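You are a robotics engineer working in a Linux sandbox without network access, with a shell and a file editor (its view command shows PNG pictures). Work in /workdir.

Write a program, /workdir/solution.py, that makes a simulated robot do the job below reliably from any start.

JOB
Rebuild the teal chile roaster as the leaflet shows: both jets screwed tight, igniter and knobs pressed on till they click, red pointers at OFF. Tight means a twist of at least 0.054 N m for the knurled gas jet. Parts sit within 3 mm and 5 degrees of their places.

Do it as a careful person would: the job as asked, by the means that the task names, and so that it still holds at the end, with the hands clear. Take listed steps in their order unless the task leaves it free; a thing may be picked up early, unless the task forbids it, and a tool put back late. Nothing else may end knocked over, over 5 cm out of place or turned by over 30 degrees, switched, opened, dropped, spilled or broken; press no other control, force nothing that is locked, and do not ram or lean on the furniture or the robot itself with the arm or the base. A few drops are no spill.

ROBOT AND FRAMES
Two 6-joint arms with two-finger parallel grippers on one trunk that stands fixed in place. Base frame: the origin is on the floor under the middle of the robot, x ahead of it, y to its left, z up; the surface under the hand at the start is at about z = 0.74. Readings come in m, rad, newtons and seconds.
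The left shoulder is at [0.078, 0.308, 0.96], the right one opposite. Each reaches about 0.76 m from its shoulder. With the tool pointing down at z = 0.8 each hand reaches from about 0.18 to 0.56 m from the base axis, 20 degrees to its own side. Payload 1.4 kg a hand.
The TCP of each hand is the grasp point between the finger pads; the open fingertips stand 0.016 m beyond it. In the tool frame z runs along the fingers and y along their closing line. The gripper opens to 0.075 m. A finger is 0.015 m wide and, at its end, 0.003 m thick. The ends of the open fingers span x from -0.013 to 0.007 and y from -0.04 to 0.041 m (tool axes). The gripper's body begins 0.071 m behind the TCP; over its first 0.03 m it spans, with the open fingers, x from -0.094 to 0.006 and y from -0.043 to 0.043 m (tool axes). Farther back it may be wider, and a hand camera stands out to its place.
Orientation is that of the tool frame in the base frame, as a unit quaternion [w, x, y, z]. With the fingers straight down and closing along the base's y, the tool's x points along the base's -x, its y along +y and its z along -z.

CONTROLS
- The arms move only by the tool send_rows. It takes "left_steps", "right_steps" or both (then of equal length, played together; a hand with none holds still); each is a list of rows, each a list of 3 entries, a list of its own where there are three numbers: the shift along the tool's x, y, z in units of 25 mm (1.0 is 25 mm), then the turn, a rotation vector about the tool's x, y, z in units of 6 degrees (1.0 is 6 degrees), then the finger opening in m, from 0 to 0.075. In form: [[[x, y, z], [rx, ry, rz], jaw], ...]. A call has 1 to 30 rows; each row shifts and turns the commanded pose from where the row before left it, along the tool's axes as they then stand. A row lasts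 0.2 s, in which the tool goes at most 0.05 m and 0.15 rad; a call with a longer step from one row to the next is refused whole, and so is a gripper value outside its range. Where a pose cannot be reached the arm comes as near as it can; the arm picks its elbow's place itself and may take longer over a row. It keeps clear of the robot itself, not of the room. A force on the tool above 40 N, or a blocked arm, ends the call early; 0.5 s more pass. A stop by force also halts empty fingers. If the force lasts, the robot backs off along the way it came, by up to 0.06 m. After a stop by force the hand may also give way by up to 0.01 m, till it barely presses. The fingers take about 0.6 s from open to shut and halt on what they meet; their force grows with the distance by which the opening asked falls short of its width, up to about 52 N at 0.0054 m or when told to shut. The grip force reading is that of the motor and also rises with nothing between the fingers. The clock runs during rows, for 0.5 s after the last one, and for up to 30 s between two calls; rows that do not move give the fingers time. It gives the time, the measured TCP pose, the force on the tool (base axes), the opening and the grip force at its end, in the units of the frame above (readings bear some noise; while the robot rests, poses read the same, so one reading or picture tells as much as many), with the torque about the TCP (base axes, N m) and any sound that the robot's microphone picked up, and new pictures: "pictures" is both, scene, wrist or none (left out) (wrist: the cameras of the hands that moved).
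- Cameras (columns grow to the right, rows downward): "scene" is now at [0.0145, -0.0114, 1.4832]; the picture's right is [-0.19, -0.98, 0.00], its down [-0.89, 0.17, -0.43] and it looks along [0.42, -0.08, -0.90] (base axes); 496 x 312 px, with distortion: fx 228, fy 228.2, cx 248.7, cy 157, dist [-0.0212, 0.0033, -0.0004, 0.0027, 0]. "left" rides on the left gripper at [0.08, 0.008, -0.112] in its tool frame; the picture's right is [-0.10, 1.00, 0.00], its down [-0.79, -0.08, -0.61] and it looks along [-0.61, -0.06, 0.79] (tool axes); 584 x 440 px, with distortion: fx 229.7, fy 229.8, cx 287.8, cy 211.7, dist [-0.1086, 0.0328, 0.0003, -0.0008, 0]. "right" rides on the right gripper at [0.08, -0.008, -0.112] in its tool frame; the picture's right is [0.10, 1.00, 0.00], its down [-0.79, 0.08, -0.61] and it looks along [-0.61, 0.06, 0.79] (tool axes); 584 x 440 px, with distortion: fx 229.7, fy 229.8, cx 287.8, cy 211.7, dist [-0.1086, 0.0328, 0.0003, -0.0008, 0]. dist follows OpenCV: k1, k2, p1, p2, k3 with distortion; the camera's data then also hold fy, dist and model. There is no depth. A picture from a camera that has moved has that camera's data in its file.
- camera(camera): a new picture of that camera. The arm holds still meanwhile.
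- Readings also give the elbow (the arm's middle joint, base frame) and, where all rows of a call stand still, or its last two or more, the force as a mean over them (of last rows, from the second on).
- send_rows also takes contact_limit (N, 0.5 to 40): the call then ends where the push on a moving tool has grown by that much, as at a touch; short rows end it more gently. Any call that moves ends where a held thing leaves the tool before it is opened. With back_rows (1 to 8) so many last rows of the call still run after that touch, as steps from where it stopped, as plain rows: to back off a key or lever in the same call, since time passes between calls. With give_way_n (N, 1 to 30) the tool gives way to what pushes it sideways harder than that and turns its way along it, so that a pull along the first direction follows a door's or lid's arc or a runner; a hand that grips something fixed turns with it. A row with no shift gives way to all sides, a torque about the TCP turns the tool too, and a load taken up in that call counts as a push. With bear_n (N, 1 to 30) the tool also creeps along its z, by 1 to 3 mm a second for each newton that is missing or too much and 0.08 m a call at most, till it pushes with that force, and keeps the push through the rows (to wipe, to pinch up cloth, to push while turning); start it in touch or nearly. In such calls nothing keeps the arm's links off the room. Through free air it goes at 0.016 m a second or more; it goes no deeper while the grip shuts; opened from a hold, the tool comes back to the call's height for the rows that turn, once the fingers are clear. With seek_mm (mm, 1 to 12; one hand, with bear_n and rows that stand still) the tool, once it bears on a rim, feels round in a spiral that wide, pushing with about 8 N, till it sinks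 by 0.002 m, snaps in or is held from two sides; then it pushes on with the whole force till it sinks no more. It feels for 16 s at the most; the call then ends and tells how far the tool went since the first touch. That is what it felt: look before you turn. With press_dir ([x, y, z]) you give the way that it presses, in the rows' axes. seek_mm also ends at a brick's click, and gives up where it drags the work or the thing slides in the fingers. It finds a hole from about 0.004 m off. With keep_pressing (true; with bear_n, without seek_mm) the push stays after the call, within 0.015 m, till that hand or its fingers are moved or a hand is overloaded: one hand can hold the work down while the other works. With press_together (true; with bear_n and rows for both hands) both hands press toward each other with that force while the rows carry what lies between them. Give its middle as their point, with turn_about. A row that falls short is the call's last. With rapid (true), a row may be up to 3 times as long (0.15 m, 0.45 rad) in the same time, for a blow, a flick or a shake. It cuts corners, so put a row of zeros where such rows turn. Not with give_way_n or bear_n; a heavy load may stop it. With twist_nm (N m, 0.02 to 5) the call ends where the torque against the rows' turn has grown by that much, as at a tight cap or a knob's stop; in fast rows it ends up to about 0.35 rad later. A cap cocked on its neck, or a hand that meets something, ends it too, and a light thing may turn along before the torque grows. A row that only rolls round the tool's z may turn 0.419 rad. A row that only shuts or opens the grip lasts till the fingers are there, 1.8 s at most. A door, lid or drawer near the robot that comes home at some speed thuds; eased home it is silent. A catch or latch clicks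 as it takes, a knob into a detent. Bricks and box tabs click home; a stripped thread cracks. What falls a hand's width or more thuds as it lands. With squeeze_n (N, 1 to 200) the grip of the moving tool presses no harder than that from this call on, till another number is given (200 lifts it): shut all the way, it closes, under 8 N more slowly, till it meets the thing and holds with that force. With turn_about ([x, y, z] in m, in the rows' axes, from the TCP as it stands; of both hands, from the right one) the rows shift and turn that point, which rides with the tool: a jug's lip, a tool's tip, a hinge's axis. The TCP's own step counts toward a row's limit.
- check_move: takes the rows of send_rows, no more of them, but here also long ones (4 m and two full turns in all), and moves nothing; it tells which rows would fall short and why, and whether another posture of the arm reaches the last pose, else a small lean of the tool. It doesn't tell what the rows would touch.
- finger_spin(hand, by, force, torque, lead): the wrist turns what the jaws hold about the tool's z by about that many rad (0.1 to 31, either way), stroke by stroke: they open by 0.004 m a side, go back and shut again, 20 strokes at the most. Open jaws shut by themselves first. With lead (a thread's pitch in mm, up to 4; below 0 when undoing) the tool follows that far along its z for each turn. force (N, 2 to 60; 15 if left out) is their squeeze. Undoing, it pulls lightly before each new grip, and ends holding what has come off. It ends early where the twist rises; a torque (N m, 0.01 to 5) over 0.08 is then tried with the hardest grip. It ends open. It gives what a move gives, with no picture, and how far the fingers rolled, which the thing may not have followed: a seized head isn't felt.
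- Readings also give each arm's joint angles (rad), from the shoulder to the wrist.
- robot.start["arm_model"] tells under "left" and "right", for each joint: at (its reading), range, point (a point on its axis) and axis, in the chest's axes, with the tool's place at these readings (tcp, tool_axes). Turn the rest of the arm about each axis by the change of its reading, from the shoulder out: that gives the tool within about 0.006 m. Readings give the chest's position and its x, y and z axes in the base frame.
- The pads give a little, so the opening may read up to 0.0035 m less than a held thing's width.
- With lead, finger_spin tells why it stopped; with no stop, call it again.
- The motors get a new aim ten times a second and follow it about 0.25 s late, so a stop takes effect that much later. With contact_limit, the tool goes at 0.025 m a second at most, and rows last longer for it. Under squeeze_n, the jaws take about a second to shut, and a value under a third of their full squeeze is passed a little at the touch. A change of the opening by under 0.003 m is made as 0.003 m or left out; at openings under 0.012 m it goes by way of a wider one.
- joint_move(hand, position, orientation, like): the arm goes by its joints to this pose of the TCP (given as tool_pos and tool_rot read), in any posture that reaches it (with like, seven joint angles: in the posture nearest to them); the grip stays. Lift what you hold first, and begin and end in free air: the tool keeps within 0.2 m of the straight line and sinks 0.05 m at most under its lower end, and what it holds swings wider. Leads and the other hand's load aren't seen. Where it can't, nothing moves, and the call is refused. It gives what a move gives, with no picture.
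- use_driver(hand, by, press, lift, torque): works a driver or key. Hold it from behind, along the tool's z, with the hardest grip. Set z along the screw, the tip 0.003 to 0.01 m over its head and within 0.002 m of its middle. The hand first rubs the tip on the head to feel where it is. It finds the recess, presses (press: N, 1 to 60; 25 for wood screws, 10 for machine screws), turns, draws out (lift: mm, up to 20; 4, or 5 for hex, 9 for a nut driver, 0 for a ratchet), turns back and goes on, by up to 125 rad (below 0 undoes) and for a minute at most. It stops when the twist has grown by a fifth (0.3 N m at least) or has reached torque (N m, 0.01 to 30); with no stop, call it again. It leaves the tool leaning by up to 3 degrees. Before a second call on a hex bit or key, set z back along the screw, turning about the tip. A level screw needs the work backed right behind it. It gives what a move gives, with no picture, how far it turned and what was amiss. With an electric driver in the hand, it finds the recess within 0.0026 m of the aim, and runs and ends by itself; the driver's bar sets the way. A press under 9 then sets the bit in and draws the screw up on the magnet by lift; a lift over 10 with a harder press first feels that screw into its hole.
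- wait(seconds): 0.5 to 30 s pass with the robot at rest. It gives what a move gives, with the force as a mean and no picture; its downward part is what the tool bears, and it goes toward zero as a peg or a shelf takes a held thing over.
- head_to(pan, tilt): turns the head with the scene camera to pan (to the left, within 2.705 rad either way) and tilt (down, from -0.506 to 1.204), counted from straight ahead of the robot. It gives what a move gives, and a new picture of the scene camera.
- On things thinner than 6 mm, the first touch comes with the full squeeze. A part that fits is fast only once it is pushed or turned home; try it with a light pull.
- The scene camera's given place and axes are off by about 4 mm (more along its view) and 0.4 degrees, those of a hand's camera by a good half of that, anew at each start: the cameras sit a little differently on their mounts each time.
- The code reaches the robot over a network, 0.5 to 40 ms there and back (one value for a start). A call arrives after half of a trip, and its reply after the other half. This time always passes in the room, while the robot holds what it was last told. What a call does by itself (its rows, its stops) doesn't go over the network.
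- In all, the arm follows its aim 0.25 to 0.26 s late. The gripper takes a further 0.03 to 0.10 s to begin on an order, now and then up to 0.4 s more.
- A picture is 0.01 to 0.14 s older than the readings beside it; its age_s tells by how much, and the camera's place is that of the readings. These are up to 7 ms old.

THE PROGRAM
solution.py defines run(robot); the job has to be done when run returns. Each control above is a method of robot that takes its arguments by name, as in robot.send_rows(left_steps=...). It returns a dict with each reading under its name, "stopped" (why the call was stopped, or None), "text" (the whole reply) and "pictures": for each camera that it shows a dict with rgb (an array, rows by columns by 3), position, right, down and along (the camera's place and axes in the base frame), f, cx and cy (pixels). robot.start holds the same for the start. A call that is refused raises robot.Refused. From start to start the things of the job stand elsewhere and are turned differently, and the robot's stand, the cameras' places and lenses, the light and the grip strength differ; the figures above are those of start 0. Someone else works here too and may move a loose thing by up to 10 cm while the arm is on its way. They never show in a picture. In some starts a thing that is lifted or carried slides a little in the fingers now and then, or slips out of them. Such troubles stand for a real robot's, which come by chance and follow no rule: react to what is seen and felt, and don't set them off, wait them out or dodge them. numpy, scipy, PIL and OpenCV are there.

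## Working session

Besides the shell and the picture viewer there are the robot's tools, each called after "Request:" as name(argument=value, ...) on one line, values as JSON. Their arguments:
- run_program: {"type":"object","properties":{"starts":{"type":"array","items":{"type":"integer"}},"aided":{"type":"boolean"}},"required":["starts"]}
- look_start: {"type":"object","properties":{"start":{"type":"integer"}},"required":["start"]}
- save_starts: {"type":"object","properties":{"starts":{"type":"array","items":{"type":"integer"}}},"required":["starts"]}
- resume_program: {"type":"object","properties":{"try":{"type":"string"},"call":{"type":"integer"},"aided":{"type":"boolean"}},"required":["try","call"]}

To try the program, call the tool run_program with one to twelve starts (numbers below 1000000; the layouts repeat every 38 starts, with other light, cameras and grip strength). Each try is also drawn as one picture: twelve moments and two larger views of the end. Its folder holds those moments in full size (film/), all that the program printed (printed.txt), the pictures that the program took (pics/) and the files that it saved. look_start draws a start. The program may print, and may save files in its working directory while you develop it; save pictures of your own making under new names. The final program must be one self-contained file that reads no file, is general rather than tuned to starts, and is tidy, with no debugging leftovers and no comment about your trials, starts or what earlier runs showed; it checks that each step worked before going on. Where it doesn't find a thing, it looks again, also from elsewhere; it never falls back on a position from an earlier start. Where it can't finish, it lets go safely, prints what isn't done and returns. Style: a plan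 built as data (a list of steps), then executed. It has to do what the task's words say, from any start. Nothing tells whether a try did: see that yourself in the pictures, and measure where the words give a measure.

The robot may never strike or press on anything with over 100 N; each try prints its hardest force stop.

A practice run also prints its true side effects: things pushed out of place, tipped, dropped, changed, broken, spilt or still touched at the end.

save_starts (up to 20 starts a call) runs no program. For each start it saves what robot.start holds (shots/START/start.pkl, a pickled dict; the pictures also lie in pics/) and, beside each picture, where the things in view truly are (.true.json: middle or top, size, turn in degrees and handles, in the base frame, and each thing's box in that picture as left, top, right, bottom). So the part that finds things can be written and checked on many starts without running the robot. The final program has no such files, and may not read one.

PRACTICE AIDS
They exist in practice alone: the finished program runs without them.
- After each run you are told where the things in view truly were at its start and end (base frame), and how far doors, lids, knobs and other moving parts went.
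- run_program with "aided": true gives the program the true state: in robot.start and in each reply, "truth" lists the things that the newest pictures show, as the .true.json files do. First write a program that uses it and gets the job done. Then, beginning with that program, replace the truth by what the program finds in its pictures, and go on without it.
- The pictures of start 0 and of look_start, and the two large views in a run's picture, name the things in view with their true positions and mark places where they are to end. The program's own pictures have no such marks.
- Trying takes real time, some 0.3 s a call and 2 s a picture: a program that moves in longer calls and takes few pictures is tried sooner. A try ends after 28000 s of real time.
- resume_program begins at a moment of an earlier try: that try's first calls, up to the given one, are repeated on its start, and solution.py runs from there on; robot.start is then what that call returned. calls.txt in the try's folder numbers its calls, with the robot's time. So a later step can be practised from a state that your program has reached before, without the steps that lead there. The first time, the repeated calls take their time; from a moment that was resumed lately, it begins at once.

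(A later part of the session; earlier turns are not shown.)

View /workdir/runs/058_start201/film.png

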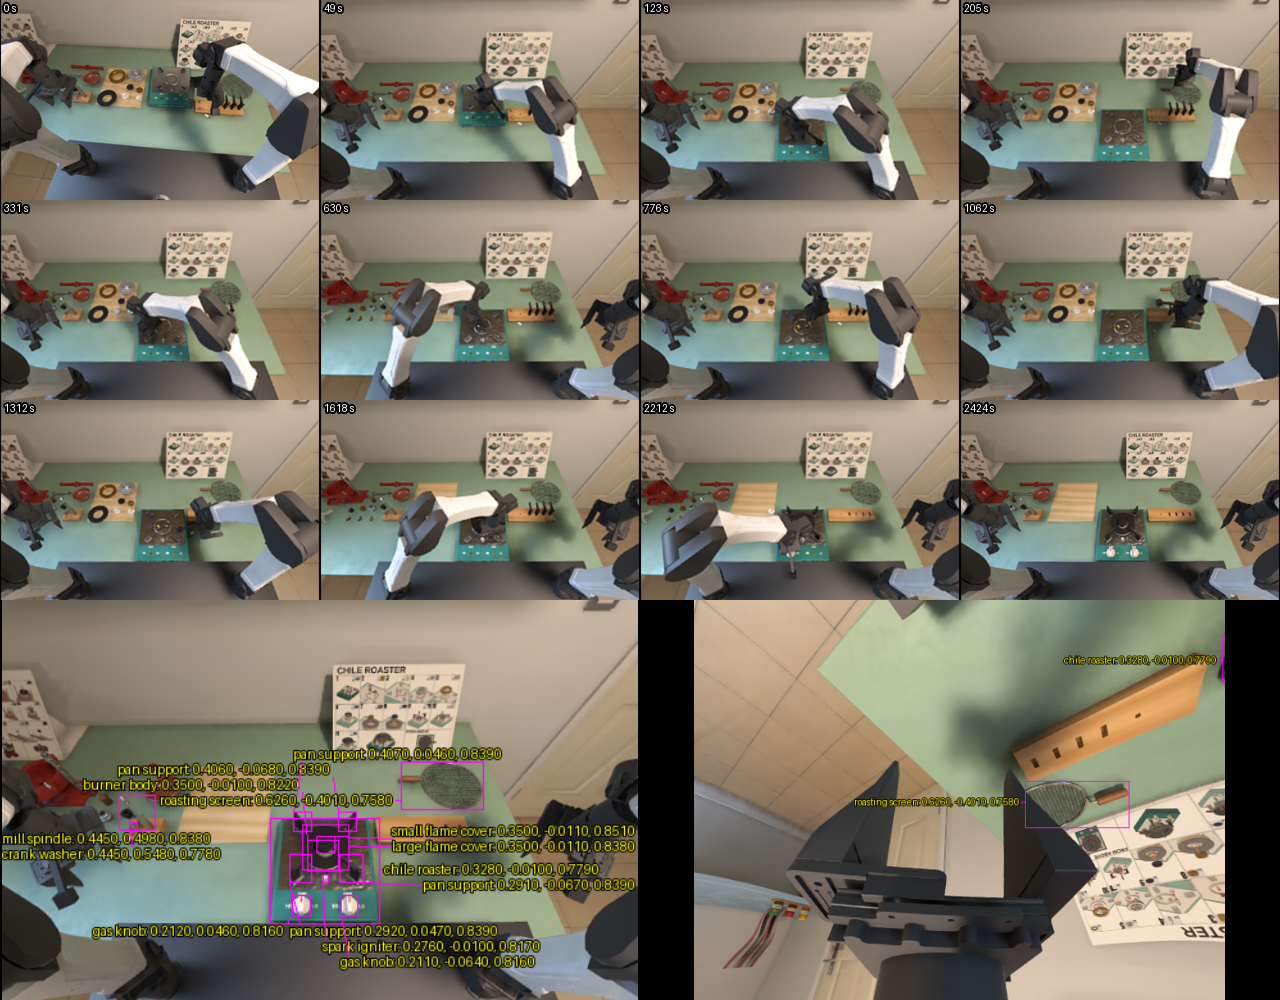

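```bash
cd /workdir && python - <<'EOF'
import glob,re,cv2,numpy as np
def num(f): return int(re.findall(r'/(\d+)_',f)[-1])
a=sorted(glob.glob('runs/058_start201/pics/*right.png'),key=num)
b=[f for f in sorted(glob.glob('runs/058_start205/pics/*right.png'),key=num) if 180<num(f)<240]
print(a[-16:],b)
fs=[a[-15],a[-1]]+b
ims=[cv2.imread(f) for f in fs][:8]
while len(ims)<9: ims.append(np.zeros_like(ims[0]))
cv2.imwrite('/tmp/m.png',np.vstack([np.hstack(ims[k:k+3]) for k in (0,3,6)]))
EOF
grep -n "\.sample(" src/*.py; cat src/80_bench.py; sed -n 60,140p src/40_vision.py
```

```text
['runs/058_start201/pics/1208_right.png', 'runs/058_start201/pics/1314_right.png', 'runs/058_start201/pics/1332_right.png', 'runs/058_start201/pics/1335_right.png', 'runs/058_start201/pics/1338_right.png', 'runs/058_start201/pics/1341_right.png', 'runs/058_start201/pics/1344_right.png', 'runs/058_start201/pics/1347_right.png', 'runs/058_start201/pics/1350_right.png', 'runs/058_start201/pics/1353_right.png', 'runs/058_start201/pics/1356_right.png', 'runs/058_start201/pics/1359_right.png', 'runs/058_start201/pics/1362_right.png', 'runs/058_start201/pics/1365_right.png', 'runs/058_start201/pics/1368_right.png', 'runs/058_start201/pics/1371_right.png'] ['runs/058_start205/pics/182_right.png', 'runs/058_start205/pics/185_right.png', 'runs/058_start205/pics/189_right.png', 'runs/058_start205/pics/230_right.png', 'runs/058_start205/pics/236_right.png', 'runs/058_start205/pics/239_right.png']
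src/40_vision.py:90:        seen = self.sample(self.unhidden, pixels) * self.inside(pixels)
src/40_vision.py:91:        return self.sample(self.likeness[colour], pixels) * seen, seen
src/40_vision.py:128:    return sum(shot.sample(image, across + k * along) for k in (-1, 0, 1)) / 3
src/52_models.py:109:        slopes, along = shot.sample(slopes, pixels), along / norm(along).max(1)[:, None, None]
src/54_parts.py:89:            inside, around = (shot.sample(shot.bands, shot.project(carry(poses, points)))[..., mark.colour]
src/80_bench.py:345:        places = places[(shot.sample(patches, shot.project(places)[:, None])[:, 0] > 0.6)
src/80_bench.py:414:    across, along = (np.ptp(shot.sample(shot.bands[..., BLACK], pair), axis=1).mean() for pair in pairs)
src/80_bench.py:465:    inner, outer, beyond = (shot.sample(shot.bands, shot.project(carry(poses, ring * (r, r, 1))))[..., [BLACK, METAL]]
# --------------------------------------------------------------- the bench

TABLE_PLACES = grid((505, 0), (315, 570), 3).reshape(-1, 3)
LEFTWARD, RIGHTWARD, FORWARD, DOWNWARD = (0.3, 0.8, -1), (0.3, -0.8, -1), (0.9, 0, -1), (0, 0, -1)    # looks
ARMS_APART = 155.0    # the robot keeps the middles of its arms about so far from each other
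VIEW_ATTITUDES = np.array([hand_pose((0, 0, 0), yaw, lean) @ at(0, 0, 0, roll)
                           for yaw in range(-75, 76, 25) for lean in range(0, 61, 5)
                           for roll in range(-90, 91, 30)])


class Bench:
    """Both arms, and what their cameras have told about the things on the table."""

    def __init__(self, robot):
        self.robot, self.calibration = robot, Calibration()
        self.arms = [Arm(robot, side, self.calibration) for side in SHOULDER]
        self.loose = []     # parts that lie about
        self.fitted = []    # steps whose parts sit on their seats
        self.rejected = []  # steps whose parts sat badly or lay out of reach, once for each time
        self.traces = {kind: [] for kind in KINDS}    # where parts were lost sight of
        self.unsought = set()    # kinds that have not been looked for since
        self.cleared = []        # places where the search in hand has found no part after all
        self.surveyed = False    # whether the roaster has been looked for since it was last seen

    @property
    def roaster(self):
        return self.calibration.place(ROASTER)

    @property
    def carrier(self):
        """The arm that holds a part, if any does."""
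        return next((arm for arm in self.arms if arm.load), None)

    def fixtures(self, without=None):
        return ([(landmark.shape, self.calibration.place(landmark)) for landmark in LANDMARKS]
                + [(step.kind.shape, self.roaster @ step.seat) for step in self.fitted
                   if step is not without])

    def bodies(self, without=None):
        poses = {part: part.pose for part in self.loose}
        poses.update({arm.load: arm.pose @ arm.held for arm in self.arms if arm.load})
        return self.fixtures(without) + [(part.kind.shape, pose) for part, pose in poses.items()
                                         if part is not without]

    def around(self, arm, without=None):
        """What lies in an arm's view or way. That includes the other hand while it holds something."""
        return self.bodies(without) + self.busy_hand(self.other(arm))

    def busy_hand(self, arm):
        return [(hand_shape(round(arm.width)), arm.pose), (CAMERA_BODY, arm.pose)] if arm.load else []

    def relief(self, without=None, arm=None):
        bodies = self.around(arm, arm.load) if arm else self.bodies(without)
        return Relief([*bodies, (KEEP_OUT, self.calibration.place(BOARD))])

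    def lying(self, kind):
        return [part for part in self.loose if part.kind is kind]

    def free_seats(self, kind):
        return [self.roaster @ step.seat for step in PLAN
                if step.kind is kind and step not in self.fitted]

    def homes(self, kind):
        return [self.calibration.place(STAND) @ home for home in kind.homes]

    def other(self, arm):
        return self.arms[arm is self.arms[0]]

    def nearer_arm(self, point):
        return min(self.arms, key=lambda arm: norm(point - SHOULDER[arm.side]))

    # Moving the cameras

    def park(self, arm):
        pose = hand_pose((250, 450 * arm.sign, 960), 40 * arm.sign, 10)
        if norm(arm.pose[:3, 3] - pose[:3, 3]) > 60:
            arm.follow(arm.way_to(pose, self.relief(arm=arm)))

    def move(self, arm, pose):
        self.park(self.other(arm))
        arm.follow(arm.way_to(pose, self.relief(arm=arm)))

    def viewpoints(self, arm, point, distance, direction):
        """Poses from which the hand camera sees a point past the fingers, about so, the best first."""
        other, attitudes = self.other(arm), at(0, 0, 0, arm.heading(point)) @ VIEW_ATTITUDES
        sights = attitudes[:, :3, :3] @ (-0.27, 0, 0.96)
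        slant = np.degrees(np.arccos(np.clip(sights @ direction / norm(direction), -1, 1)))
        slant += 60 * (cast(self.busy_hand(other), point, -sights)[1] == FINGER)
        backs = np.arange(0, 121, 30)[:, None]
        poses = np.array([attitudes] * len(backs))
        poses[..., :3, 3] = point - (distance + backs[..., None]) * sights - poses[..., :3, :3] @ arm.mount[:3, 3]
        cost = (slant + 0.15 * backs + 3 * arm.strain(poses) + 3 * norm(arm.angles(poses) - arm.q)).ravel()
        poses = poses.reshape(-1, 4, 4)[cost < np.inf]
        cost = cost[cost < np.inf]
        cost[self.relief(arm=arm).clearance(poses, arm.outline(), 22) < 20] = np.inf
        if other.load:
            gap = norm(skeleton(arm.side, poses)[:, :, None] - skeleton(other.side, other.pose)).min((1, 2))
            cost += np.interp(gap - ARMS_APART, (0, 45), (45, 0), left=np.inf)
        return poses[best_apart(carry(poses, np.array([(0, 0, -150)]))[:, 0], -cost, 35, 12)]

    def look(self, arm, point, distance, direction=DOWNWARD):
        """Take a picture of a point. If the other arm is loaded it stays, and this one goes back the same way."""
        if not arm.load:
            arm.jaw = 75.0
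        if not (guest := self.other(arm).load):
            self.park(self.other(arm))
        for pose in self.viewpoints(arm, point, distance, np.array(direction)):
            path = [arm.command, *arm.way_to(pose, self.relief(arm=arm))]
            if not guest or arm.can_follow(path):
                arm.follow(path)
                arm.play([arm.command])
                shot = self.shoot(arm)
                if guest:
                    arm.follow(path[::-1])
                return shot
        raise Unseen("no view of the place can be reached")

    def shoot(self, arm):
        """Take a picture, and by the landmarks in it correct the calibration and the places of things."""
        shot, place = arm.shoot(self.around(arm)), self.calibration.place
        before = {landmark: place(landmark) for landmark in LANDMARKS}
        shot.landmarks = [landmark for landmark in LANDMARKS if self.sight(arm, shot, landmark)]
        self.surveyed &= ROASTER not in shot.landmarks
        for part in self.loose:
            nearest = min(LANDMARKS, key=lambda landmark: norm((before[landmark] - part.pose)[:3, 3]))
            part.pose = place(nearest) @ inv(before[nearest]) @ part.pose
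        arm.locate(shot, self.around(arm))
        return shot

    # Landmarks

    def sight(self, arm, shot, landmark, reach=0):
        """Measure a landmark where it is expected, or up to so far from there."""
        calibration = self.calibration
        calibration.doubt(landmark, 0.15, 0.04)
        expected = calibration.place(landmark)
        H = calibration.sensitivity(arm.side, arm.q, expected[:3, 3], landmark)
        doubt = calibration.spread(H)
        try:
            fits = [fit_edges(shot, landmark, expected, 4 * doubt, (6, 4, 2, 2))]
            if fits[0].score < 0.65:
                fits += [fit_edges(shot, landmark, expected, 4 * doubt, (16, 12, 8, 6, 4, 2, 2))]
            if reach and fits[-1].score < 0.55:
                fits += [fit_edges(shot, landmark, guess, 4 * doubt + spread(10, 1, 0.2, 3),
                                   (10, 8, 6, 4, 3, 2, 2))
                         for guess in landmark.candidates(shot, expected, reach, reach / 10,
                                                          range(-9, 10, 3), 5)]
        except Unseen:
            return False
        fit = max(fits, key=lambda fit: fit.score)
        seen = twist(fit.pose, expected)
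        surprise = seen @ inv(doubt) @ seen
        note("sight " + landmark.name, shot, landmark, fit, seen, surprise)
        if fit.count < 60 or fit.score < np.interp(surprise, (8, 15, 30, 31), (0.32, 0.42, 0.42, 0.55)):
            return False
        if surprise > 30:
            calibration.doubt(landmark, norm(seen[:2]), abs(np.degrees(seen[5])))
        calibration.update(H, seen, fit.information / (4 if landmark is ROASTER else 16))
        arm.locate(shot, self.around(arm))
        return True

    def survey_roaster(self, arm):
        for distance, direction in ((240, DOWNWARD), (320, DOWNWARD), (220, FORWARD)):
            shot = self.look(arm, carry(self.roaster, (-30, 0, 0)), distance, direction)
            if ROASTER in shot.landmarks or self.sight(arm, shot, ROASTER, 55):
                self.surveyed = True
                return
        self.find_landmarks()
        raise Trouble("the roaster was not where it had been")

    def find_landmarks(self):
        """Find the roaster, the board and the stand with the head's camera."""
        for arm in self.arms:
            self.park(arm)
        missing = list(LANDMARKS)
        for pan, tilt in ((0, 0.95), (0.35, 0.85), (-0.35, 0.85)):
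            picture = self.robot.head_to(pan=pan, tilt=tilt)["pictures"]["scene"]
            shot = Shot(picture, camera_pose(picture))
            for landmark in list(missing):
                fit = overview(shot, landmark)
                note("overview " + landmark.name, shot, landmark, fit)
                if fit.score > 0.35:
                    self.calibration.put(landmark, fit.pose, 8, 1.5)
                    missing.remove(landmark)
            if not missing:
                return
        raise Trouble(f"the {missing[0].name} is not in sight")

    def place_lens(self, arm):
        """Measure where the hand camera sits, by its own fingers over the bare table."""
        for y in (300, 360, 240):
            self.move(arm, hand_pose((320, y * arm.sign, 910), -90 * arm.sign))
            shot, hand = arm.shoot([]), arm.pose
            fit = fit_edges(shot, Fingers(arm.width), hand, spread(3, 3, 0.01, 0.01), (10, 6, 4, 2, 2))
            note("fingers", shot, None, fit, (inv(fit.pose) @ hand)[:3, 3])
            if fit.score > 0.55:
                arm.lens_shift += (inv(fit.pose) @ hand)[:3, 3]
                return
        raise Trouble(f"the {arm.side} fingers can't be made out")

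    # Parts

    def rest(self, kind, pose):
        """The pose in which a part would lie about here, and whether it would lie level."""
        seats = [seat for seat in self.free_seats(kind) if abs(seat[2, 3] - pose[2, 3]) < 3]
        for home in self.homes(kind) + seats:
            if norm(home[:2, 3] - pose[:2, 3]) < 6 and pose[2, 2] > 0.98:
                return at(*pose[:2, 3], home[2, 3], yaw_of(pose)), True
        if (rest := kind.rest_like(pose)) is not None:
            ground, placed, under = Relief(self.fixtures()), pose @ inv(rest), carry(rest, kind.surface)
            high = ground.floor(carry(placed, under[under[:, 2] < 2])).max()
            borne = ground.height(circle(placed[:3, 3], 4, 3)).min() > high - 1
            if borne and abs(high - placed[2, 3]) < 5 and tilt_of(placed) < kind.lean + 2:
                return at(*placed[:2, 3], high, yaw_of(placed)) @ rest, True
        return self.grounded(kind, pose), False

    def grounded(self, kind, pose):
        """A pose brought into touch with the table or the board, if it lies in them or just above."""
        points = carry(pose, kind.surface)
        rise = (np.minimum(Relief(self.fixtures()).floor(points), TABLE + BOARD_TOP) - points[:, 2]).max()
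        return raised(pose, rise if rise > -6 else 0)

    def examine(self, arm, shot, kind, pose):
        """Fit a part to a picture, starting from about this pose."""
        def fit(pose, reaches, aslant):
            pose, level = (self.grounded(kind, pose), False) if aslant else self.rest(kind, pose)
            doubt = spread(6, 0.5, 0.5, 8) if level else spread(6, 3, 8, 8)
            return fit_edges(shot, kind, pose, doubt + arm.spread_at(pose[:3, 3]), reaches)

        def turned_fit(pose, aslant):
            pose = kind.best_turn(shot, fit(pose, (9, 6, 4, 3, 2), aslant).pose)[0]
            return fit(pose, (9, 5, 3, 2, 2) if kind is SCREEN else (3, 2, 2), aslant)

        first = turned_fit(pose, False)
        if kind in (JET, IGNITER) or not 0.25 < first.score < 0.6:
            return first
        second = turned_fit(first.pose, True)
        return second if second.score > first.score + 0.15 else first

    def remeasure(self, arm, shot, part):
        """Fit a known part anew, or forget it if the picture does not show it there."""
        fit = best_nearby(lambda pose: self.examine(arm, shot, part.kind, pose), part.pose)
        note("again " + part.kind.name, shot, part.kind, fit)
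        if fit.score > (0.3 if norm((fit.pose - part.pose)[:3, 3]) < 4 else 0.45):
            part.pose = self.rest(part.kind, fit.pose)[0]
        elif fit.count:
            self.forget(part)
        return fit

    def forget(self, part):
        self.loose.remove(part)
        self.lose(part.kind, part.pose)

    def lose(self, kind, pose):
        self.traces[kind].append(pose)
        self.unsought.add(kind)

    def missing(self, kind):
        there = self.loose + self.fitted + [arm.load for arm in self.arms if arm.load]
        return kind.count - sum(thing.kind is kind for thing in there)

    def take_stock(self, arm, shot):
        """Measure the known parts in a picture anew, and look for those that are missing."""
< truncated lines 273-320 >
...RD, -110), (BOARD, 70)):
            point = carry(self.calibration.place(landmark), (x, 0, 10))
            arm = self.nearer_arm(point)
            self.take_stock(arm, self.look(arm, point, 260))

    def search(self, kind):
        """The loose parts of a kind. Look where one was lost and, if none is known, all over the table."""
        self.study_doubtful(kind)
        near = [self.roaster, *self.traces[kind]][-1][:3, 3] * (1, 1, 0)
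        points = grid((460, 0), (220, 420), (220, 210)).reshape(-1, 3)
        points = np.array([near, *sorted(points, key=lambda point: norm(point - near))])
        points[:, 2] = np.maximum(TABLE + 20, Relief(self.fixtures()).height(points, kind.radius // 2))
        self.cleared = []
        for point in points:
            if self.lying(kind) and not (kind in self.unsought and self.missing(kind)):
                break
            arm = self.nearer_arm(point)
            self.take_stock(arm, shot := self.look(arm, point, 260 + kind.radius / 4))
            self.unsought.discard(kind)
            self.study_doubtful(kind)
            if kind.slab and self.traces[kind] and self.missing(kind):
                self.suspect(shot, kind, near)
                self.study_doubtful(kind)
        self.cleared = []
        self.unsought.discard(kind)
        if not self.lying(kind):
            self.lose(kind, self.roaster)
            raise Trouble(f"no {kind.name} is to be found")
        return self.lying(kind)

    def suspect(self, shot, kind, near):
        """Suppose a part that lies aslant at the nearest patch of its colour that nothing else explains."""
        places = self.open_places(shot) + (0, 0, 12)
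        patches = cv2.blur(shot.likeness[kind.slab.colour] * shot.unhidden, (7, 7))
        places = places[(shot.sample(patches, shot.project(places)[:, None])[:, 0] > 0.6)
                        & shot.sees(places, kind.shape)]
        for pose in self.cleared:
            places = places[norm(places - carry(pose, kind.surface.mean(0))) > 55]
        if len(places):
            pose = frame(places[norm((places - near)[:, :2]).argmin()] - carry(kind.rests[0], kind.surface.mean(0)))
            self.loose.append(Part(kind, pose @ kind.rests[0], doubtful=True))

    def study_doubtful(self, kind):
        for part in self.lying(kind):
            if part.doubtful:
                self.study(part)

    def study(self, part):
        """Tell from three sides how a part lies, or that it is not there."""
        kind, arm = part.kind, self.nearer_arm(part.pose[:3, 3])
        point, shots = carry(part.pose, kind.surface.mean(0)), []
        for direction in (LEFTWARD, RIGHTWARD, FORWARD):
            shots.append(self.look(arm, point, 128 + 2 * kind.radius, direction))
            shots[-1].blank([body for body in self.bodies(without=part) if body[0] is not LARGE_COVER.shape])
        if kind.slab:
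            seats = [seat for seat in self.free_seats(kind) if norm(seat[:3, 3] - point) < 70]
            merit, pose = likeliest_slant(kind, shots, part.pose, seats, self.relief(without=part))
            pose = self.rest(kind, pose)[0]
        else:
            holders = [pose[:3, 3] for pose in self.homes(kind) + self.free_seats(kind)]
            merit, pose = likeliest_rest(kind, shots, point, holders, Relief(self.fixtures()))
        note("study", shots, kind, merit, pose)
        if merit > (1.1 if kind.slab else 0.65):
            part.pose, part.doubtful = pose, False
        else:
            self.cleared.append(part.pose)
            self.forget(part)

    def inspect(self, arm, kind, pose, directions, doubt=spread(3, 3, 4, 5)):
        """Measure a part at the roaster from some sides. Gives its pose there, if it was seen."""
        seen = False
        for direction in directions:
            middle = carry(self.roaster @ pose, kind.surface.mean(0))
            shot = self.look(arm, middle, 150 + kind.radius, direction)
            guess = self.roaster @ pose
            fit = best_nearby(lambda start: fit_edges(shot, kind, guess, doubt, (8, 5, 3, 2, 2), start), guess)
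            note("inspect " + kind.name, shot, kind, fit)
            if fit.score > 0.4:
                pose, seen = inv(self.roaster) @ fit.pose, True
                doubt = inv(inv(doubt) + fit.information / 4) + spread(0.4, 0.4, 0.4, 0.4)
        return pose if seen else None


def best_nearby(fit_from, pose):
    """The fit from a pose or, if that one is poor, from a little to the side if that is better."""
    fit = fit_from(pose)
    if fit.score > 0.7:
        return fit
    others = [fit_from(at(*shift, 0) @ pose) for shift in ((5, 0), (-5, 0), (0, 5), (0, -5))]
    return max([fit, *others], key=lambda other: other.score + 0.05 * (other is fit))


def knurls(shot, pose):
    """How clearly a picture shows lines along a jet's axis, from -1 to 1."""
    lines = [segment((x, y, 2), (x, y, 10), 1.5) for x, y, *_ in circle((0, 0, 0), JET.shape[0].outer, 1)]
    edges = np.vstack(lines)
    outward, edges = edges[:, :3] * (1, 1, 0) @ pose[:3, :3].T, carry_edges(pose, edges)
    sight = shot.eye - edges[:, :3]
    edges = edges[((outward * sight).sum(1) > 0.45 * norm(outward) * norm(sight)) & shot.sees(edges[:, :3], JET.shape)]
    if len(edges) < 10:
        return 0.0
    pixels, normals = edge_normals(shot, edges)
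    pairs = (np.stack([pixels - 0.7 * way, pixels + 0.7 * way], 1) for way in (normals, normals[:, ::-1] * (1, -1)))
    across, along = (np.ptp(shot.sample(shot.bands[..., BLACK], pair), axis=1).mean() for pair in pairs)
    return (across - along) / (across + along + 0.01)


def pin(shot, pose):
    """The share of the igniter's pin that a picture shows as brass."""
    points = carry(pose, IGNITER.cores[BRASS])
    return np.mean(shot.likeness_at(BRASS, points[None])[0] * shot.sees(points, IGNITER.shape, pose, slack=7))


def likeliest_slant(kind, shots, guess, seats, ground):
    """The merit and the pose of a flat part that suits all pictures best, on a seat or at any slant near a guess."""
    options = []
    for pose in (guess, *seats, *kind.slab.guesses(shots, carry(guess, kind.surface.mean(0)))):
        for _ in range(2):
            pose, fits = fit_views(shots, kind, pose, spread(2.5, 2.5, 4, 4))
        if kind is SMALL_RING and pose[2, 2] < 0:
            pose = pose @ frame((0, 0, HOOP.z0 + HOOP.z1), (np.pi, 0, 0))
        gap = 0 if kind is SUPPORT else min(7, abs(ground.clearance(pose, kind.surface, 0)))
        seated = kind is SMALL_COVER and any(norm((pose - seat)[:3, 3]) < 6 for seat in seats)    # black on black
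        merit = np.mean([fit.score for fit in fits]) + kind.slab.merits(shots, pose[None])[0]
        options.append((merit + (0.25 if seated else -0.03 * gap), pose))
    return max(options, key=lambda option: option[0])


def likeliest_rest(kind, shots, point, holders, ground):
    """The merit and the pose of a jet or the igniter that suits all pictures best, near a point or in a holder."""
    places = grid(point[:2], 30, 1.5).reshape(-1, 3)
    places[:, 2] = ground.height(places)
    ways = [(rest, np.vstack([places, *holders])) for rest in kind.rests]
    if kind is JET and (propped := ground.height(places, 9) > places[:, 2] + 2).any():
        ways.append((PROPPED, places[propped]))
    options, body = [], Model(kind.name, kind.shape[:2]) if kind is JET else kind
    for rest, places in ways:
        for attitude in headings(rest, kind.symmetry, 15):
            likeness = np.mean([body.likeness(shot, attitude, places) for shot in shots], 0)
            pose = frame(places[likeness.argmax()]) @ attitude
            fits = [fit_edges(shot, kind, pose, spread(2, 0.7, 0.7, 5), (6, 4, 2, 2)) for shot in shots]
            sign = np.mean([(knurls if kind is JET else pin)(shot, fit.pose) for shot, fit in zip(shots, fits)])
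            merit = (0.4 * likeness.max() + np.mean([fit.score for fit in fits]) + 0.07 * (rest is UPRIGHT)
                     + (max(0, sign - 0.15) if kind is JET else min(3 * sign, 0.6)))
            options.append((merit, nudge(pose, np.mean([twist(fit.pose, pose) for fit in fits], 0))))
    return max(options, key=lambda option: option[0])


def rim_contrast(shot, poses):
    """How well a smooth grey band shows along the screen's rim, for each of many poses."""
    def change(other):
        return np.minimum(abs(outer - other).sum(-1), 0.5)

    ring = circle((0, 0, 4), 1, 0.13)[:, :3]
    inner, outer, beyond = (shot.sample(shot.bands, shot.project(carry(poses, ring * (r, r, 1))))[..., [BLACK, METAL]]
                            for r in (95.5, 99, 105))
    grey, seen = shot.likeness_at(METAL, carry(poses, ring * (97.5, 97.5, 1)))
    merit = 0.3 * grey + seen * (change(beyond) - change(inner) - change(np.roll(outer, 1, 1)))
    return merit.sum(1) / np.maximum(seen.sum(1), 0.6 * len(ring))


def screen_guesses(shot):
    """Poses of the screen at any height and slant above the table. Its handle is found first."""
    rays = TABLE_PLACES[::2] + (0, 0, TABLE) - shot.eye
    places = np.vstack([shot.eye + rays * (z - shot.eye[2]) / rays[:, 2:] for z in (770, 830, 890)])
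    fits = [fit_edges(shot, HANDLE, guess, spread(15, 25, 10, 10), (10, 8, 6, 4, 2, 2))
            for guess in HANDLE.guesses(shot, headings(UPRIGHT, 180, 15), places, 5)]
    handle = max(fits, key=lambda fit: fit.score, default=None)
    if handle is None or handle.score < 0.55:
        return []
    angles = itertools.product([*range(-6, 7, 2), *range(174, 187, 2)], range(-40, 41, 2), range(-32, 33, 4))
    poses = np.array([np.eye(4)] * len(angles := np.array(list(angles)) + (yaw_of(handle.pose), 0, 0)))
    poses[:, :3, :3] = Rotation.from_euler("ZYX", angles, degrees=True).as_matrix()
    poses = np.vstack([frame(shot.eye + share * (handle.pose[:3, 3] - shot.eye)) @ poses @ inv(HANDLE_PLACE)
                       for share in (0.96, 1, 1.04)])
    return list(poses[best_apart(poses[:, :3, 3], rim_contrast(shot, poses), 10, 5)])


def overview(shot, landmark):
    """The best fit of a landmark anywhere in a picture of the whole table."""
    fits = [Fit(None, 0.0, 0, None)]
    for yaw in (0, 180) if landmark is ROASTER else (0,):
        middle = at(520, 0, landmark.level, yaw)
        for rough in landmark.candidates(shot, middle, (200, 420), 12, (-5, 5), 2):
            fits += [fit_edges(shot, landmark, guess, spread(10, 2, 0.5, 5), (6, 4, 3, 2, 2))
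                     for guess in landmark.candidates(shot, rough, 16, 4, range(-15, 16, 3), 1)]
    return max(fits, key=lambda fit: fit.score)



    def others(self, shape):
        return [body for body in self.bodies if body[0][0] is not shape[0]]

    def sees(self, points, shape, pose=None, slack=1.0):
        """Which points on a shape lie in the picture, unhidden. Given its pose, it hides some itself."""
        bodies = self.others(shape) + ([] if pose is None else [(shape, pose)])
        rays = points - self.eye
        depth, _ = cast(bodies, self.eye, rays / norm(rays)[:, None])
        return self.inside(self.project(points)) & (depth > norm(rays) - slack)

    @cached_property
    def unhidden(self):
        """An image that is 1 where the hands are out of the way."""
        pixels = np.mgrid[2:self.rgb.shape[1]:4, 2:self.rgb.shape[0]:4].T
        _, colour = cast([body for body in self.bodies if body[0][0].colour == FINGER], self.eye, self.rays(pixels))
        free = cv2.erode(np.float32(colour != FINGER).reshape(pixels.shape[:2]), np.ones((3, 3)))
        return cv2.resize(free, self.rgb.shape[1::-1])

    def blank(self, bodies):
        """Take the colours of known bodies out, so that nothing else is found in them."""
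        for shape, pose in bodies:
            for solid in shape:
                rim = cv2.convexHull(np.int32(self.project(carry(pose, solid.points(10))).round()))
                cv2.fillConvexPoly(self.likeness[solid.colour], rim, 0)
                cv2.polylines(self.likeness[solid.colour], [rim], True, 0, 4)

    def likeness_at(self, colour, points):
        """How like a colour a two-dimensional array of points looks, and which are in view."""
        pixels = self.project(points)
        seen = self.sample(self.unhidden, pixels) * self.inside(pixels)
        return self.sample(self.likeness[colour], pixels) * seen, seen


def colour_maps(rgb):
    """For each colour, a band in which it stands out and each pixel's likeness to it."""
    rgb = cv2.GaussianBlur(rgb.astype(np.float32), (0, 0), 0.7)
    r, g, b = cv2.split(rgb)
    table = rgb[(g > 1.1 * r) & (g < 1.5 * r) & (g > 1.02 * b)]
    r, g, b = cv2.split(rgb * TABLE_GREEN / np.median([*table[::20], *[TABLE_GREEN] * 50], 0))
    level = (r + g + b) / 3 + 12
    red, yellow = (r - g) / level, (r + 0.5 * g - 1.5 * b) / (1.5 * level)
    teal, light, pale = (g + b - 2 * r) / (2 * level), np.log(level / 127), np.log((b + 12) / 122)
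    tint = np.hypot(2 * red, yellow)
    bands = {RED: red / 2, BRASS: yellow, WHITE: pale, BLACK: -light, METAL: -tint,
             TEAL: teal, WOOD: red}
    grey = ramp(red, -0.125, -0.07) * ramp(tint, 0.42, 0.28)
    likeness = {RED: ramp(red, 0.3, 0.6), BRASS: ramp(yellow, 0.52, 0.68),
                WHITE: grey * ramp(tint, 0.33, 0.22) * ramp(light, -0.5, -0.1),
                BLACK: grey * ramp(light, -0.3, -0.6),
                METAL: grey * ramp(light, -0.9, -0.5), TEAL: ramp(teal, 0.35, 0.55),
                WOOD: ramp(red, 0.03, 0.12)}
    return np.dstack([bands[colour] for colour in range(FINGER)]), likeness


def edge_normals(shot, edges):
    """Pixel positions of edge points, and unit vectors toward the edges' left."""
    pixels = shot.project(edges[:, :3])
    along = shot.project(edges[:, :3] + 0.1 * edges[:, 3:6]) - pixels
    along /= norm(along)[:, None] + 1e-12
    return pixels, np.c_[along[:, 1], -along[:, 0]]


def edge_profiles(shot, image, pixels, normals, reach):
    """The image across each edge point, in half pixels, smoothed along the edge."""
    steps = np.arange(-reach - 2, reach + 2.01, 0.5)
    across = pixels[:, None] + steps[:, None] * normals[:, None]
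    along = 0.8 * np.c_[-normals[:, 1], normals[:, 0]][:, None]
    return sum(shot.sample(image, across + k * along) for k in (-1, 0, 1)) / 3


def best_peaks(response, reach):
    """Offset in pixels and weight of the best peak near the middle of each row."""
    steps = 0.5 * (np.arange(response.shape[1]) - (response.shape[1] - 1) / 2)
    middle = response[:, 1:-1]
    peaks = (middle >= response[:, :-2]) & (middle > response[:, 2:])
    merit = np.where(peaks, middle * np.exp(-(steps[1:-1] / reach) ** 2), 0)
    rows, best = np.arange(len(response)), merit.argmax(1) + 1
    before, peak, after = (response[rows, best + k] for k in (-1, 0, 1))
    found = merit.max(1) > 0
    offset = steps[best] + 0.25 * (before - after) / np.minimum(before - 2 * peak + after, -1e-9)
```

View /tmp/m.png

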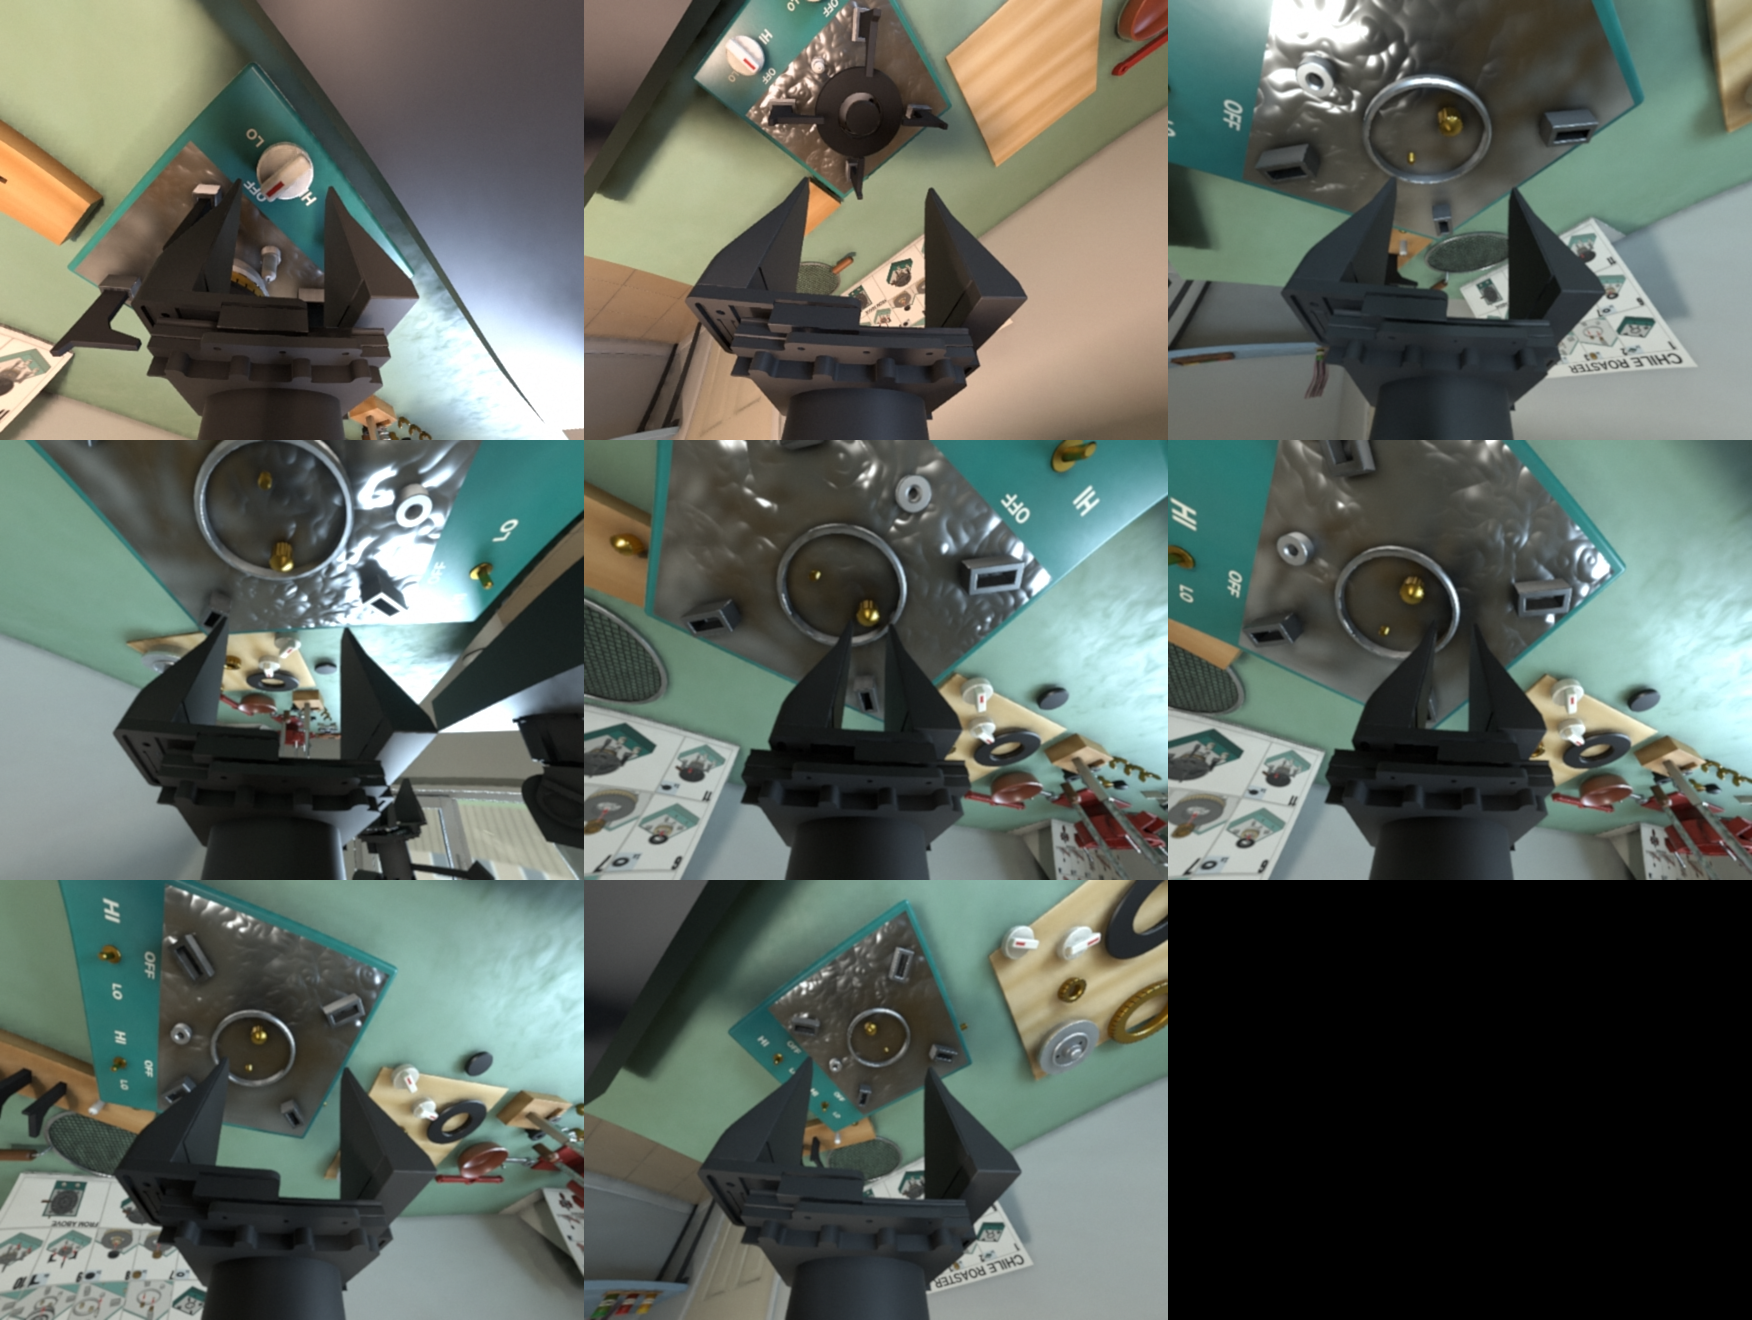

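```bash
cd /workdir && sed -n 270,324p src/80_bench.py; grep -n "def pinch" -A8 src/*.py; grep -n "Tube(" src/50_roaster.py; grep -n "^JET\b" -A8 src/54_parts.py; grep -n "def play" -A62 src/70_arm.py; grep -n "time" tools/h_full.py; sed -n 72,100p src/54_parts.py; cat runs/058_start201/pics/1371_right.json; sed -n 1,45p src/40_vision.py; grep -n "def shoot" -A22 src/70_arm.py
```

```text
            # The roaster's top is full of fittings, so it is searched only for what was lost up there.
            lost_high = any(trace[2, 3] > ROASTER.level - 20 for trace in self.traces[kind])
            seats = [seat @ at(0, 0, 0, turn) for seat in self.free_seats(kind)
                     for turn in {0, *kind.spare_turns} if lost_high]
            self.admit(arm, shot, kind, self.homes(kind) + seats + self.traces[kind][-1:])
            if self.missing(kind):
                places = self.open_places(shot)
                places = places[lost_high | (places[:, 2] < ROASTER.level - 20)]
                self.admit(arm, shot, kind, [guess for rest in kind.rests[:1 if kind is JET else None] for guess in
                                             kind.guesses(shot, headings(rest, ROUND, 15), places, 4)])
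                if kind is SCREEN and lost_high and self.missing(kind):
                    self.admit(arm, shot, kind, screen_guesses(shot))

    def open_places(self, shot):
        """Places in a picture where no known part lies. The leaflet behind the board is left out."""
        places = TABLE_PLACES[TABLE_PLACES[:, 0] < self.calibration.place(BOARD)[0, 3] + 175]
        places[:, 2] = Relief(self.fixtures()).height(places)
        places = places[(self.relief().height(places) == places[:, 2]) & (norm(places - shot.eye) < 420)]
        return places[shot.inside(shot.project(places))]

    def admit(self, arm, shot, kind, guesses):
        """Take on the missing parts that a picture shows near these guesses, the clearest first."""
        def evidence(fit):
            return fit.score + kind.likeness(shot, fit.pose)[0]

        fits = [self.examine(arm, shot, kind, kind.best_turn(shot, guess)[0]) for guess in guesses
                if self.missing(kind) and kind.in_view(shot, guess)]
        for fit in sorted(fits, key=evidence, reverse=True):
            note("stock " + kind.name, shot, kind, fit, evidence(fit))
            new = all(norm((pose - fit.pose)[:3, 3]) > 10
                      for pose in [part.pose for part in self.lying(kind)] + self.cleared)
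            clear = (fit.score > 0.45 and evidence(fit) > kind.enough) or (fit.score > 0.6 and fit.count > 100)
            if new and clear and self.missing(kind) and kind.best_turn(shot, fit.pose)[1]:
                self.loose.append(part := Part(kind, self.rest(kind, fit.pose)[0]))
                homes = self.homes(kind)
                if self.traces[kind] or (homes and all(norm((fit.pose - home)[:3, 3]) > 6 for home in homes)):
                    part.doubt()
                arm.locate(shot, self.bodies())
                shot.blank([(kind.shape, fit.pose)])

    def survey_parts(self):
        for landmark, x in ((STAND, -20), (STAND, 160), (BOARD, -110), (BOARD, 70)):
            point = carry(self.calibration.place(landmark), (x, 0, 10))
            arm = self.nearer_arm(point)
            self.take_stock(arm, self.look(arm, point, 260))

    def search(self, kind):
        """The loose parts of a kind. Look where one was lost and, if none is known, all over the table."""
        self.study_doubtful(kind)
        near = [self.roaster, *self.traces[kind]][-1][:3, 3] * (1, 1, 0)
        points = grid((460, 0), (220, 420), (220, 210)).reshape(-1, 3)
        points = np.array([near, *sorted(points, key=lambda point: norm(point - near))])
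        points[:, 2] = np.maximum(TABLE + 20, Relief(self.fixtures()).height(points, kind.radius // 2))
        self.cleared = []
        for point in points:
src/51_hand.py:51:def pinch(point, yaw, lean=0.0):
src/51_hand.py-52-    """The hand pose whose fingertips straddle an upright line and just reach down to a point."""
src/51_hand.py-53-    rise = 3.5 * np.cos(np.radians(lean)) + 5 * abs(np.sin(np.radians(lean)))
src/51_hand.py-54-    return hand_pose(np.add(point, (0, 0, rise)), yaw, lean) @ inv(PADS)
src/51_hand.py-55-
src/51_hand.py-56-
src/51_hand.py-57-class Fingers:
src/51_hand.py-58-    """The outline of both fingers as their own camera sees it."""
src/51_hand.py-59-
--
src/54_parts.py:28:def pinches(point, yaws=(0,), leans=LEANS):
src/54_parts.py-29-    return np.array([pinch(point, yaw, lean) for yaw in yaws for lean in leans])
src/54_parts.py-30-
src/54_parts.py-31-
src/54_parts.py-32-def table_pinches(rest, places, yaws, leans, gap=1.7):
src/54_parts.py-33-    """Grasps on a part that lies so, with the fingertips just off the table."""
src/54_parts.py-34-    return inv(rest) @ np.vstack([pinches((x, y, gap), yaws, leans) for x, y in places])
src/54_parts.py-35-
src/54_parts.py-36-
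15:    fittings = ([Tube(METAL, 45, 0, 6.6, 40.2), Tube(METAL, 9.4, 0, 8.7, pose=at(*SOCKET, 0))]
16:                + [Tube(BRASS, 5.5, 110, 130, pose=at(0, -70, -29) @ ALONG_X)]
17:                + [Tube(BRASS, 3, 0, 9, pose=at(*p, 0)) for p in STUDS]
18:                + [Tube(BRASS, 3, 0, 17, pose=at(*p, 0)) for p in STEMS]
120:JET = Kind(
121-    "gas jet", [Tube(BRASS, 7.6, 0, 11.8), cone(BRASS, (7.4, 11.8), (2, 15.4)), Tube(BLACK, 3, -0.1, 0)],
122-    [Grip(pinches((0, 0, 3.5)), 13.7, 25, 25), Grip(pinches((0, 0, 7.5)), 13.7, 25, 25, risk=15),
123-     Grip(table_pinches(ROLLED, [(0, 0)], (0, 180), range(-30, 56, 5), 3.5), 13.7, 25, 25, risk=20)],
124-    lift=9, count=2, play=1.5, enough=1.1, rests=[UPRIGHT, ROLLED, NOSED],
125-    homes=[at(x, 110, 22) for x in (-23, 23)])
126-IGNITER = Kind(
127-    "igniter", [Tube(WHITE, 6.3, 10, 29), Tube(WHITE, 2.9, 29, 31.5), Tube(BRASS, 2.7, 0, 10)],
128-    [Grip(table_pinches(FALLEN, [(-3, y) for y in (-2, 0, 2)], (75, 90, 105, 255, 270, 285), (0, 20, 40)),
80:    def play(self, path, **options):
81-        path = np.clip(path, LOW - 0.03, HIGH + 0.01)
82-        for piece in np.split(path, range(30, len(path), 30)):
83-            self.take(self.robot.send_rows(**self.rows(piece), **options))
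84-            self.command = self.q if self.reply["stopped"] else piece[-1]
85-            self.clicks += any(sound in self.reply["text"] for sound in ("snap", "click"))
86-            self.adrift |= "out of reach" in self.reply["text"]
87-            if why := self.reply["stopped"]:
88-                raise (Blocked if "blocked" in why else Trouble)(why.split(";")[0])
89-            if "meet the other arm" in self.reply["text"]:
90-                self.anchor()
91-                raise Blocked("the arms are in each other's way")
92-        if self.adrift:
93-            self.anchor()
94-
95-    def anchor(self):
96-        """Command the pose where the hand is."""
97-        position, orientation, like = (self.reply[f"{self.side}_{name}"]
98-                                       for name in ("tool_pos", "tool_rot", "joint angles"))
99-        self.command = self.q
100-        with suppress(self.robot.Refused):
101-            self.take(self.robot.joint_move(hand=self.side, position=position, orientation=orientation, like=like))
102-            self.adrift = False
103-
104-    def paced(self, path, pace):
105-        """Rows through these joint angles at up to so many mm a row, easing in and out."""
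106-        path = np.array([self.command, *path])
107-        poses = [forward(self.side, q)[0] for q in path]
108-        steps = np.array([twist(b, a) for a, b in zip(poses, poses[1:])])
109-        costs = np.max([norm(steps[:, :3]), 320 * norm(steps[:, 3:]),
110-                        250 * abs(np.diff(path, axis=0)).max(1)], 0) / pace
111-        marks = np.r_[0, np.cumsum(costs + 1e-6)]
112-        count = int(np.ceil(marks[-1])) + 2
113-        speeds = np.minimum(1, np.minimum(np.arange(count), np.arange(count)[::-1]) * 0.4 + 0.3)
114-        times = np.cumsum(speeds) / speeds.sum() * marks[-1]
115-        return np.transpose([np.interp(times, marks, joint) for joint in path.T])
116-
117-    def follow(self, path, pace=40.0):
118-        self.play(self.paced(path, pace))
119-
120-    def straight(self, start, end):
121-        """Joint angles along a line. Where it rises, the elbow is not stretched further."""
122-        lower = min(start, end, key=lambda pose: pose[2, 3])
123-        upright = norm(twist(end, start)[:2]) < 3
124-        least_bend = min(EASY_BEND, self.angles(lower)[2] - 0.15) if upright else 0
125-        step = twist(end, start)
126-        count = int(max(norm(step[:3]) / 15, norm(step[3:]) / 0.06)) + 1
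127-        return [self.aim(nudge(start, step * k / count), least_bend=max(LOW[2], least_bend))
128-                for k in range(1, count + 1)]
129-
130-    def line(self, *poses, pace=25.0):
131-        self.follow([q for ends in zip((self.pose, *poses), poses) for q in self.straight(*ends)], pace)
132-
133-    def outline(self):
134-        """Points on the hand and its load, in the tool frame. The load may turn between the pads."""
135-        load = [carry(pivoted(self.held, angle), self.load.kind.surface) for angle in (-25, 0, 25) if self.load]
136-        return np.vstack([*hand_points(round(self.width)), *load])
137-
138-    def way_to(self, pose, relief):
139-        """A path straight up, across above everything on the way, and straight down to the pose."""
140-        points, floor = self.outline(), TRAVEL_HEIGHT
141-
142-        def aloft(T):
    rests: tuple = (np.eye(4),)    # the ways in which it lies on flat ground
    homes: tuple = ()           # its places in the stand
    spare_turns: tuple = ()     # turns at which a seat can hold it between two grasps
    slab: Slab = None           # its flat body, if it may come to lie in any way

    def __post_init__(self):
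        super().__init__(self.name, self.shape)
        self.turns = np.array([at(0, 0, 0, yaw) for yaw in range(0, 360, self.symmetry)])
        self.surface = points_on(self.shape, 6)
        self.radius = int(norm(self.surface[:, :2]).max())
        self.lean = 2.5 + 150 / norm(self.surface).max()    # so aslant it may seem on its seat

    def best_turn(self, shot, pose):
        """The pose turned about the part's own axis to where its marks stand out, and whether they do."""
        poses = pose @ np.array([at(0, 0, 0, yaw) for yaw in np.arange(-0.5, 0.5, 1 / 180) * self.symmetry])
        contrast = np.zeros(len(poses))
        for mark in self.shape[len(self.shape) - self.marks:]:
            inside, around = (shot.sample(shot.bands, shot.project(carry(poses, points)))[..., mark.colour]
                              for points in (mark.core(), halo(mark)))
            contrast += np.maximum(0, inside.mean(1) - np.percentile(around, 80, axis=1)) / CLEAR[mark.colour]
        return (poses[contrast.argmax()], True) if contrast.max() > 1 else (pose, not self.marks)

    def rest_like(self, pose):
        """The way of lying that this pose comes close to, if any."""
        return next((rest for rest in self.rests if rest[2, :3] @ pose[2, :3] > 0.87), None)

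    def in_view(self, shot, pose, pixels=0):
        """Whether a picture shows most of the part, and at least so large."""
        points = carry(pose, self.surface)
{"position": [0.2281, -0.0014, 1.1499], "right": [0.5461, 0.7898, 0.2792], "down": [0.4994, -0.5745, 0.6484], "along": [0.6726, -0.2146, -0.7082], "f": 229.7, "cx": 287.8, "cy": 211.7, "fy": 229.8, "dist": [-0.1086, 0.0328, 0.0003, -0.0008, 0], "model": "radial", "age_s": 0.04}# ------------------------------------------------------------------ vision

# Colours of solids. Where two meet, the edge is told by the first of them.
RED, BRASS, WHITE, BLACK, METAL, TEAL, WOOD, FINGER, NOTHING = range(9)
TABLE_GREEN = np.array([106, 128, 110], np.float32)


def ramp(x, low, high):
    return np.clip((x - low) / (high - low), 0, 1)


def camera_pose(picture):
    T = frame(1000 * np.array(picture["position"]))
    axes = np.transpose([picture["right"], picture["down"], picture["along"]])
    T[:3, :3] = Rotation.from_matrix(axes).as_matrix()
    return T


class Shot:
    """A picture, its camera's pose, and the known bodies that may hide things in it."""

    def __init__(self, picture, pose, bodies=()):
        self.rgb, self.pose, self.bodies = picture["rgb"], pose, list(bodies)
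        self.focal = np.array([picture["f"], picture.get("fy", picture["f"])])
        self.centre = np.array([picture["cx"], picture["cy"]])
        self.dist = np.array(picture.get("dist", np.zeros(5)), float)
        self.bands, self.likeness = colour_maps(self.rgb)
        self.landmarks = []    # those that were made out in it

    @property
    def eye(self):
        return self.pose[:3, 3]

    def project(self, points):
        Y = (np.asarray(points, float) - self.eye) @ self.pose[:3, :3]
        depth = np.maximum(Y[..., 2], 0.3 * norm(Y))
        x, y = Y[..., 0] / depth, Y[..., 1] / depth
        r2 = x * x + y * y
        k1, k2, p1, p2, k3 = self.dist
        gain = 1 + r2 * (k1 + r2 * (k2 + r2 * k3))
        u = x * gain + 2 * p1 * x * y + p2 * (r2 + 2 * x * x)
        v = y * gain + 2 * p2 * x * y + p1 * (r2 + 2 * y * y)
        return np.stack([u, v], -1) * self.focal + self.centre

    def rays(self, pixels):
181:    def shoot(self, bodies):
182-        picture = self.robot.camera(camera=self.side)["pictures"][self.side]
183-        self.q = inverse(self.side, camera_pose(picture) @ inv(self.mount))
184-        self.calibration.moved_to(self.side, self.q)
185-        shot = Shot(picture, None)
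186-        self.locate(shot, bodies)
187-        return shot
188-
189-    def locate(self, shot, bodies):
190-        """Give a shot the camera's pose and the bodies in view, as they are known by now."""
191-        hand = self.pose
192-        shot.pose = hand @ frame(self.lens_shift) @ self.mount
193-        shot.bodies = [(hand_shape(round(self.width)), hand), *bodies]
194-
195-    def spread_at(self, point):
196-        """The covariance with which the camera tells the pose of a thing at this point."""
197-        return self.calibration.spread(self.calibration.sensitivity(self.side, self.q, point))
198-
199-
```

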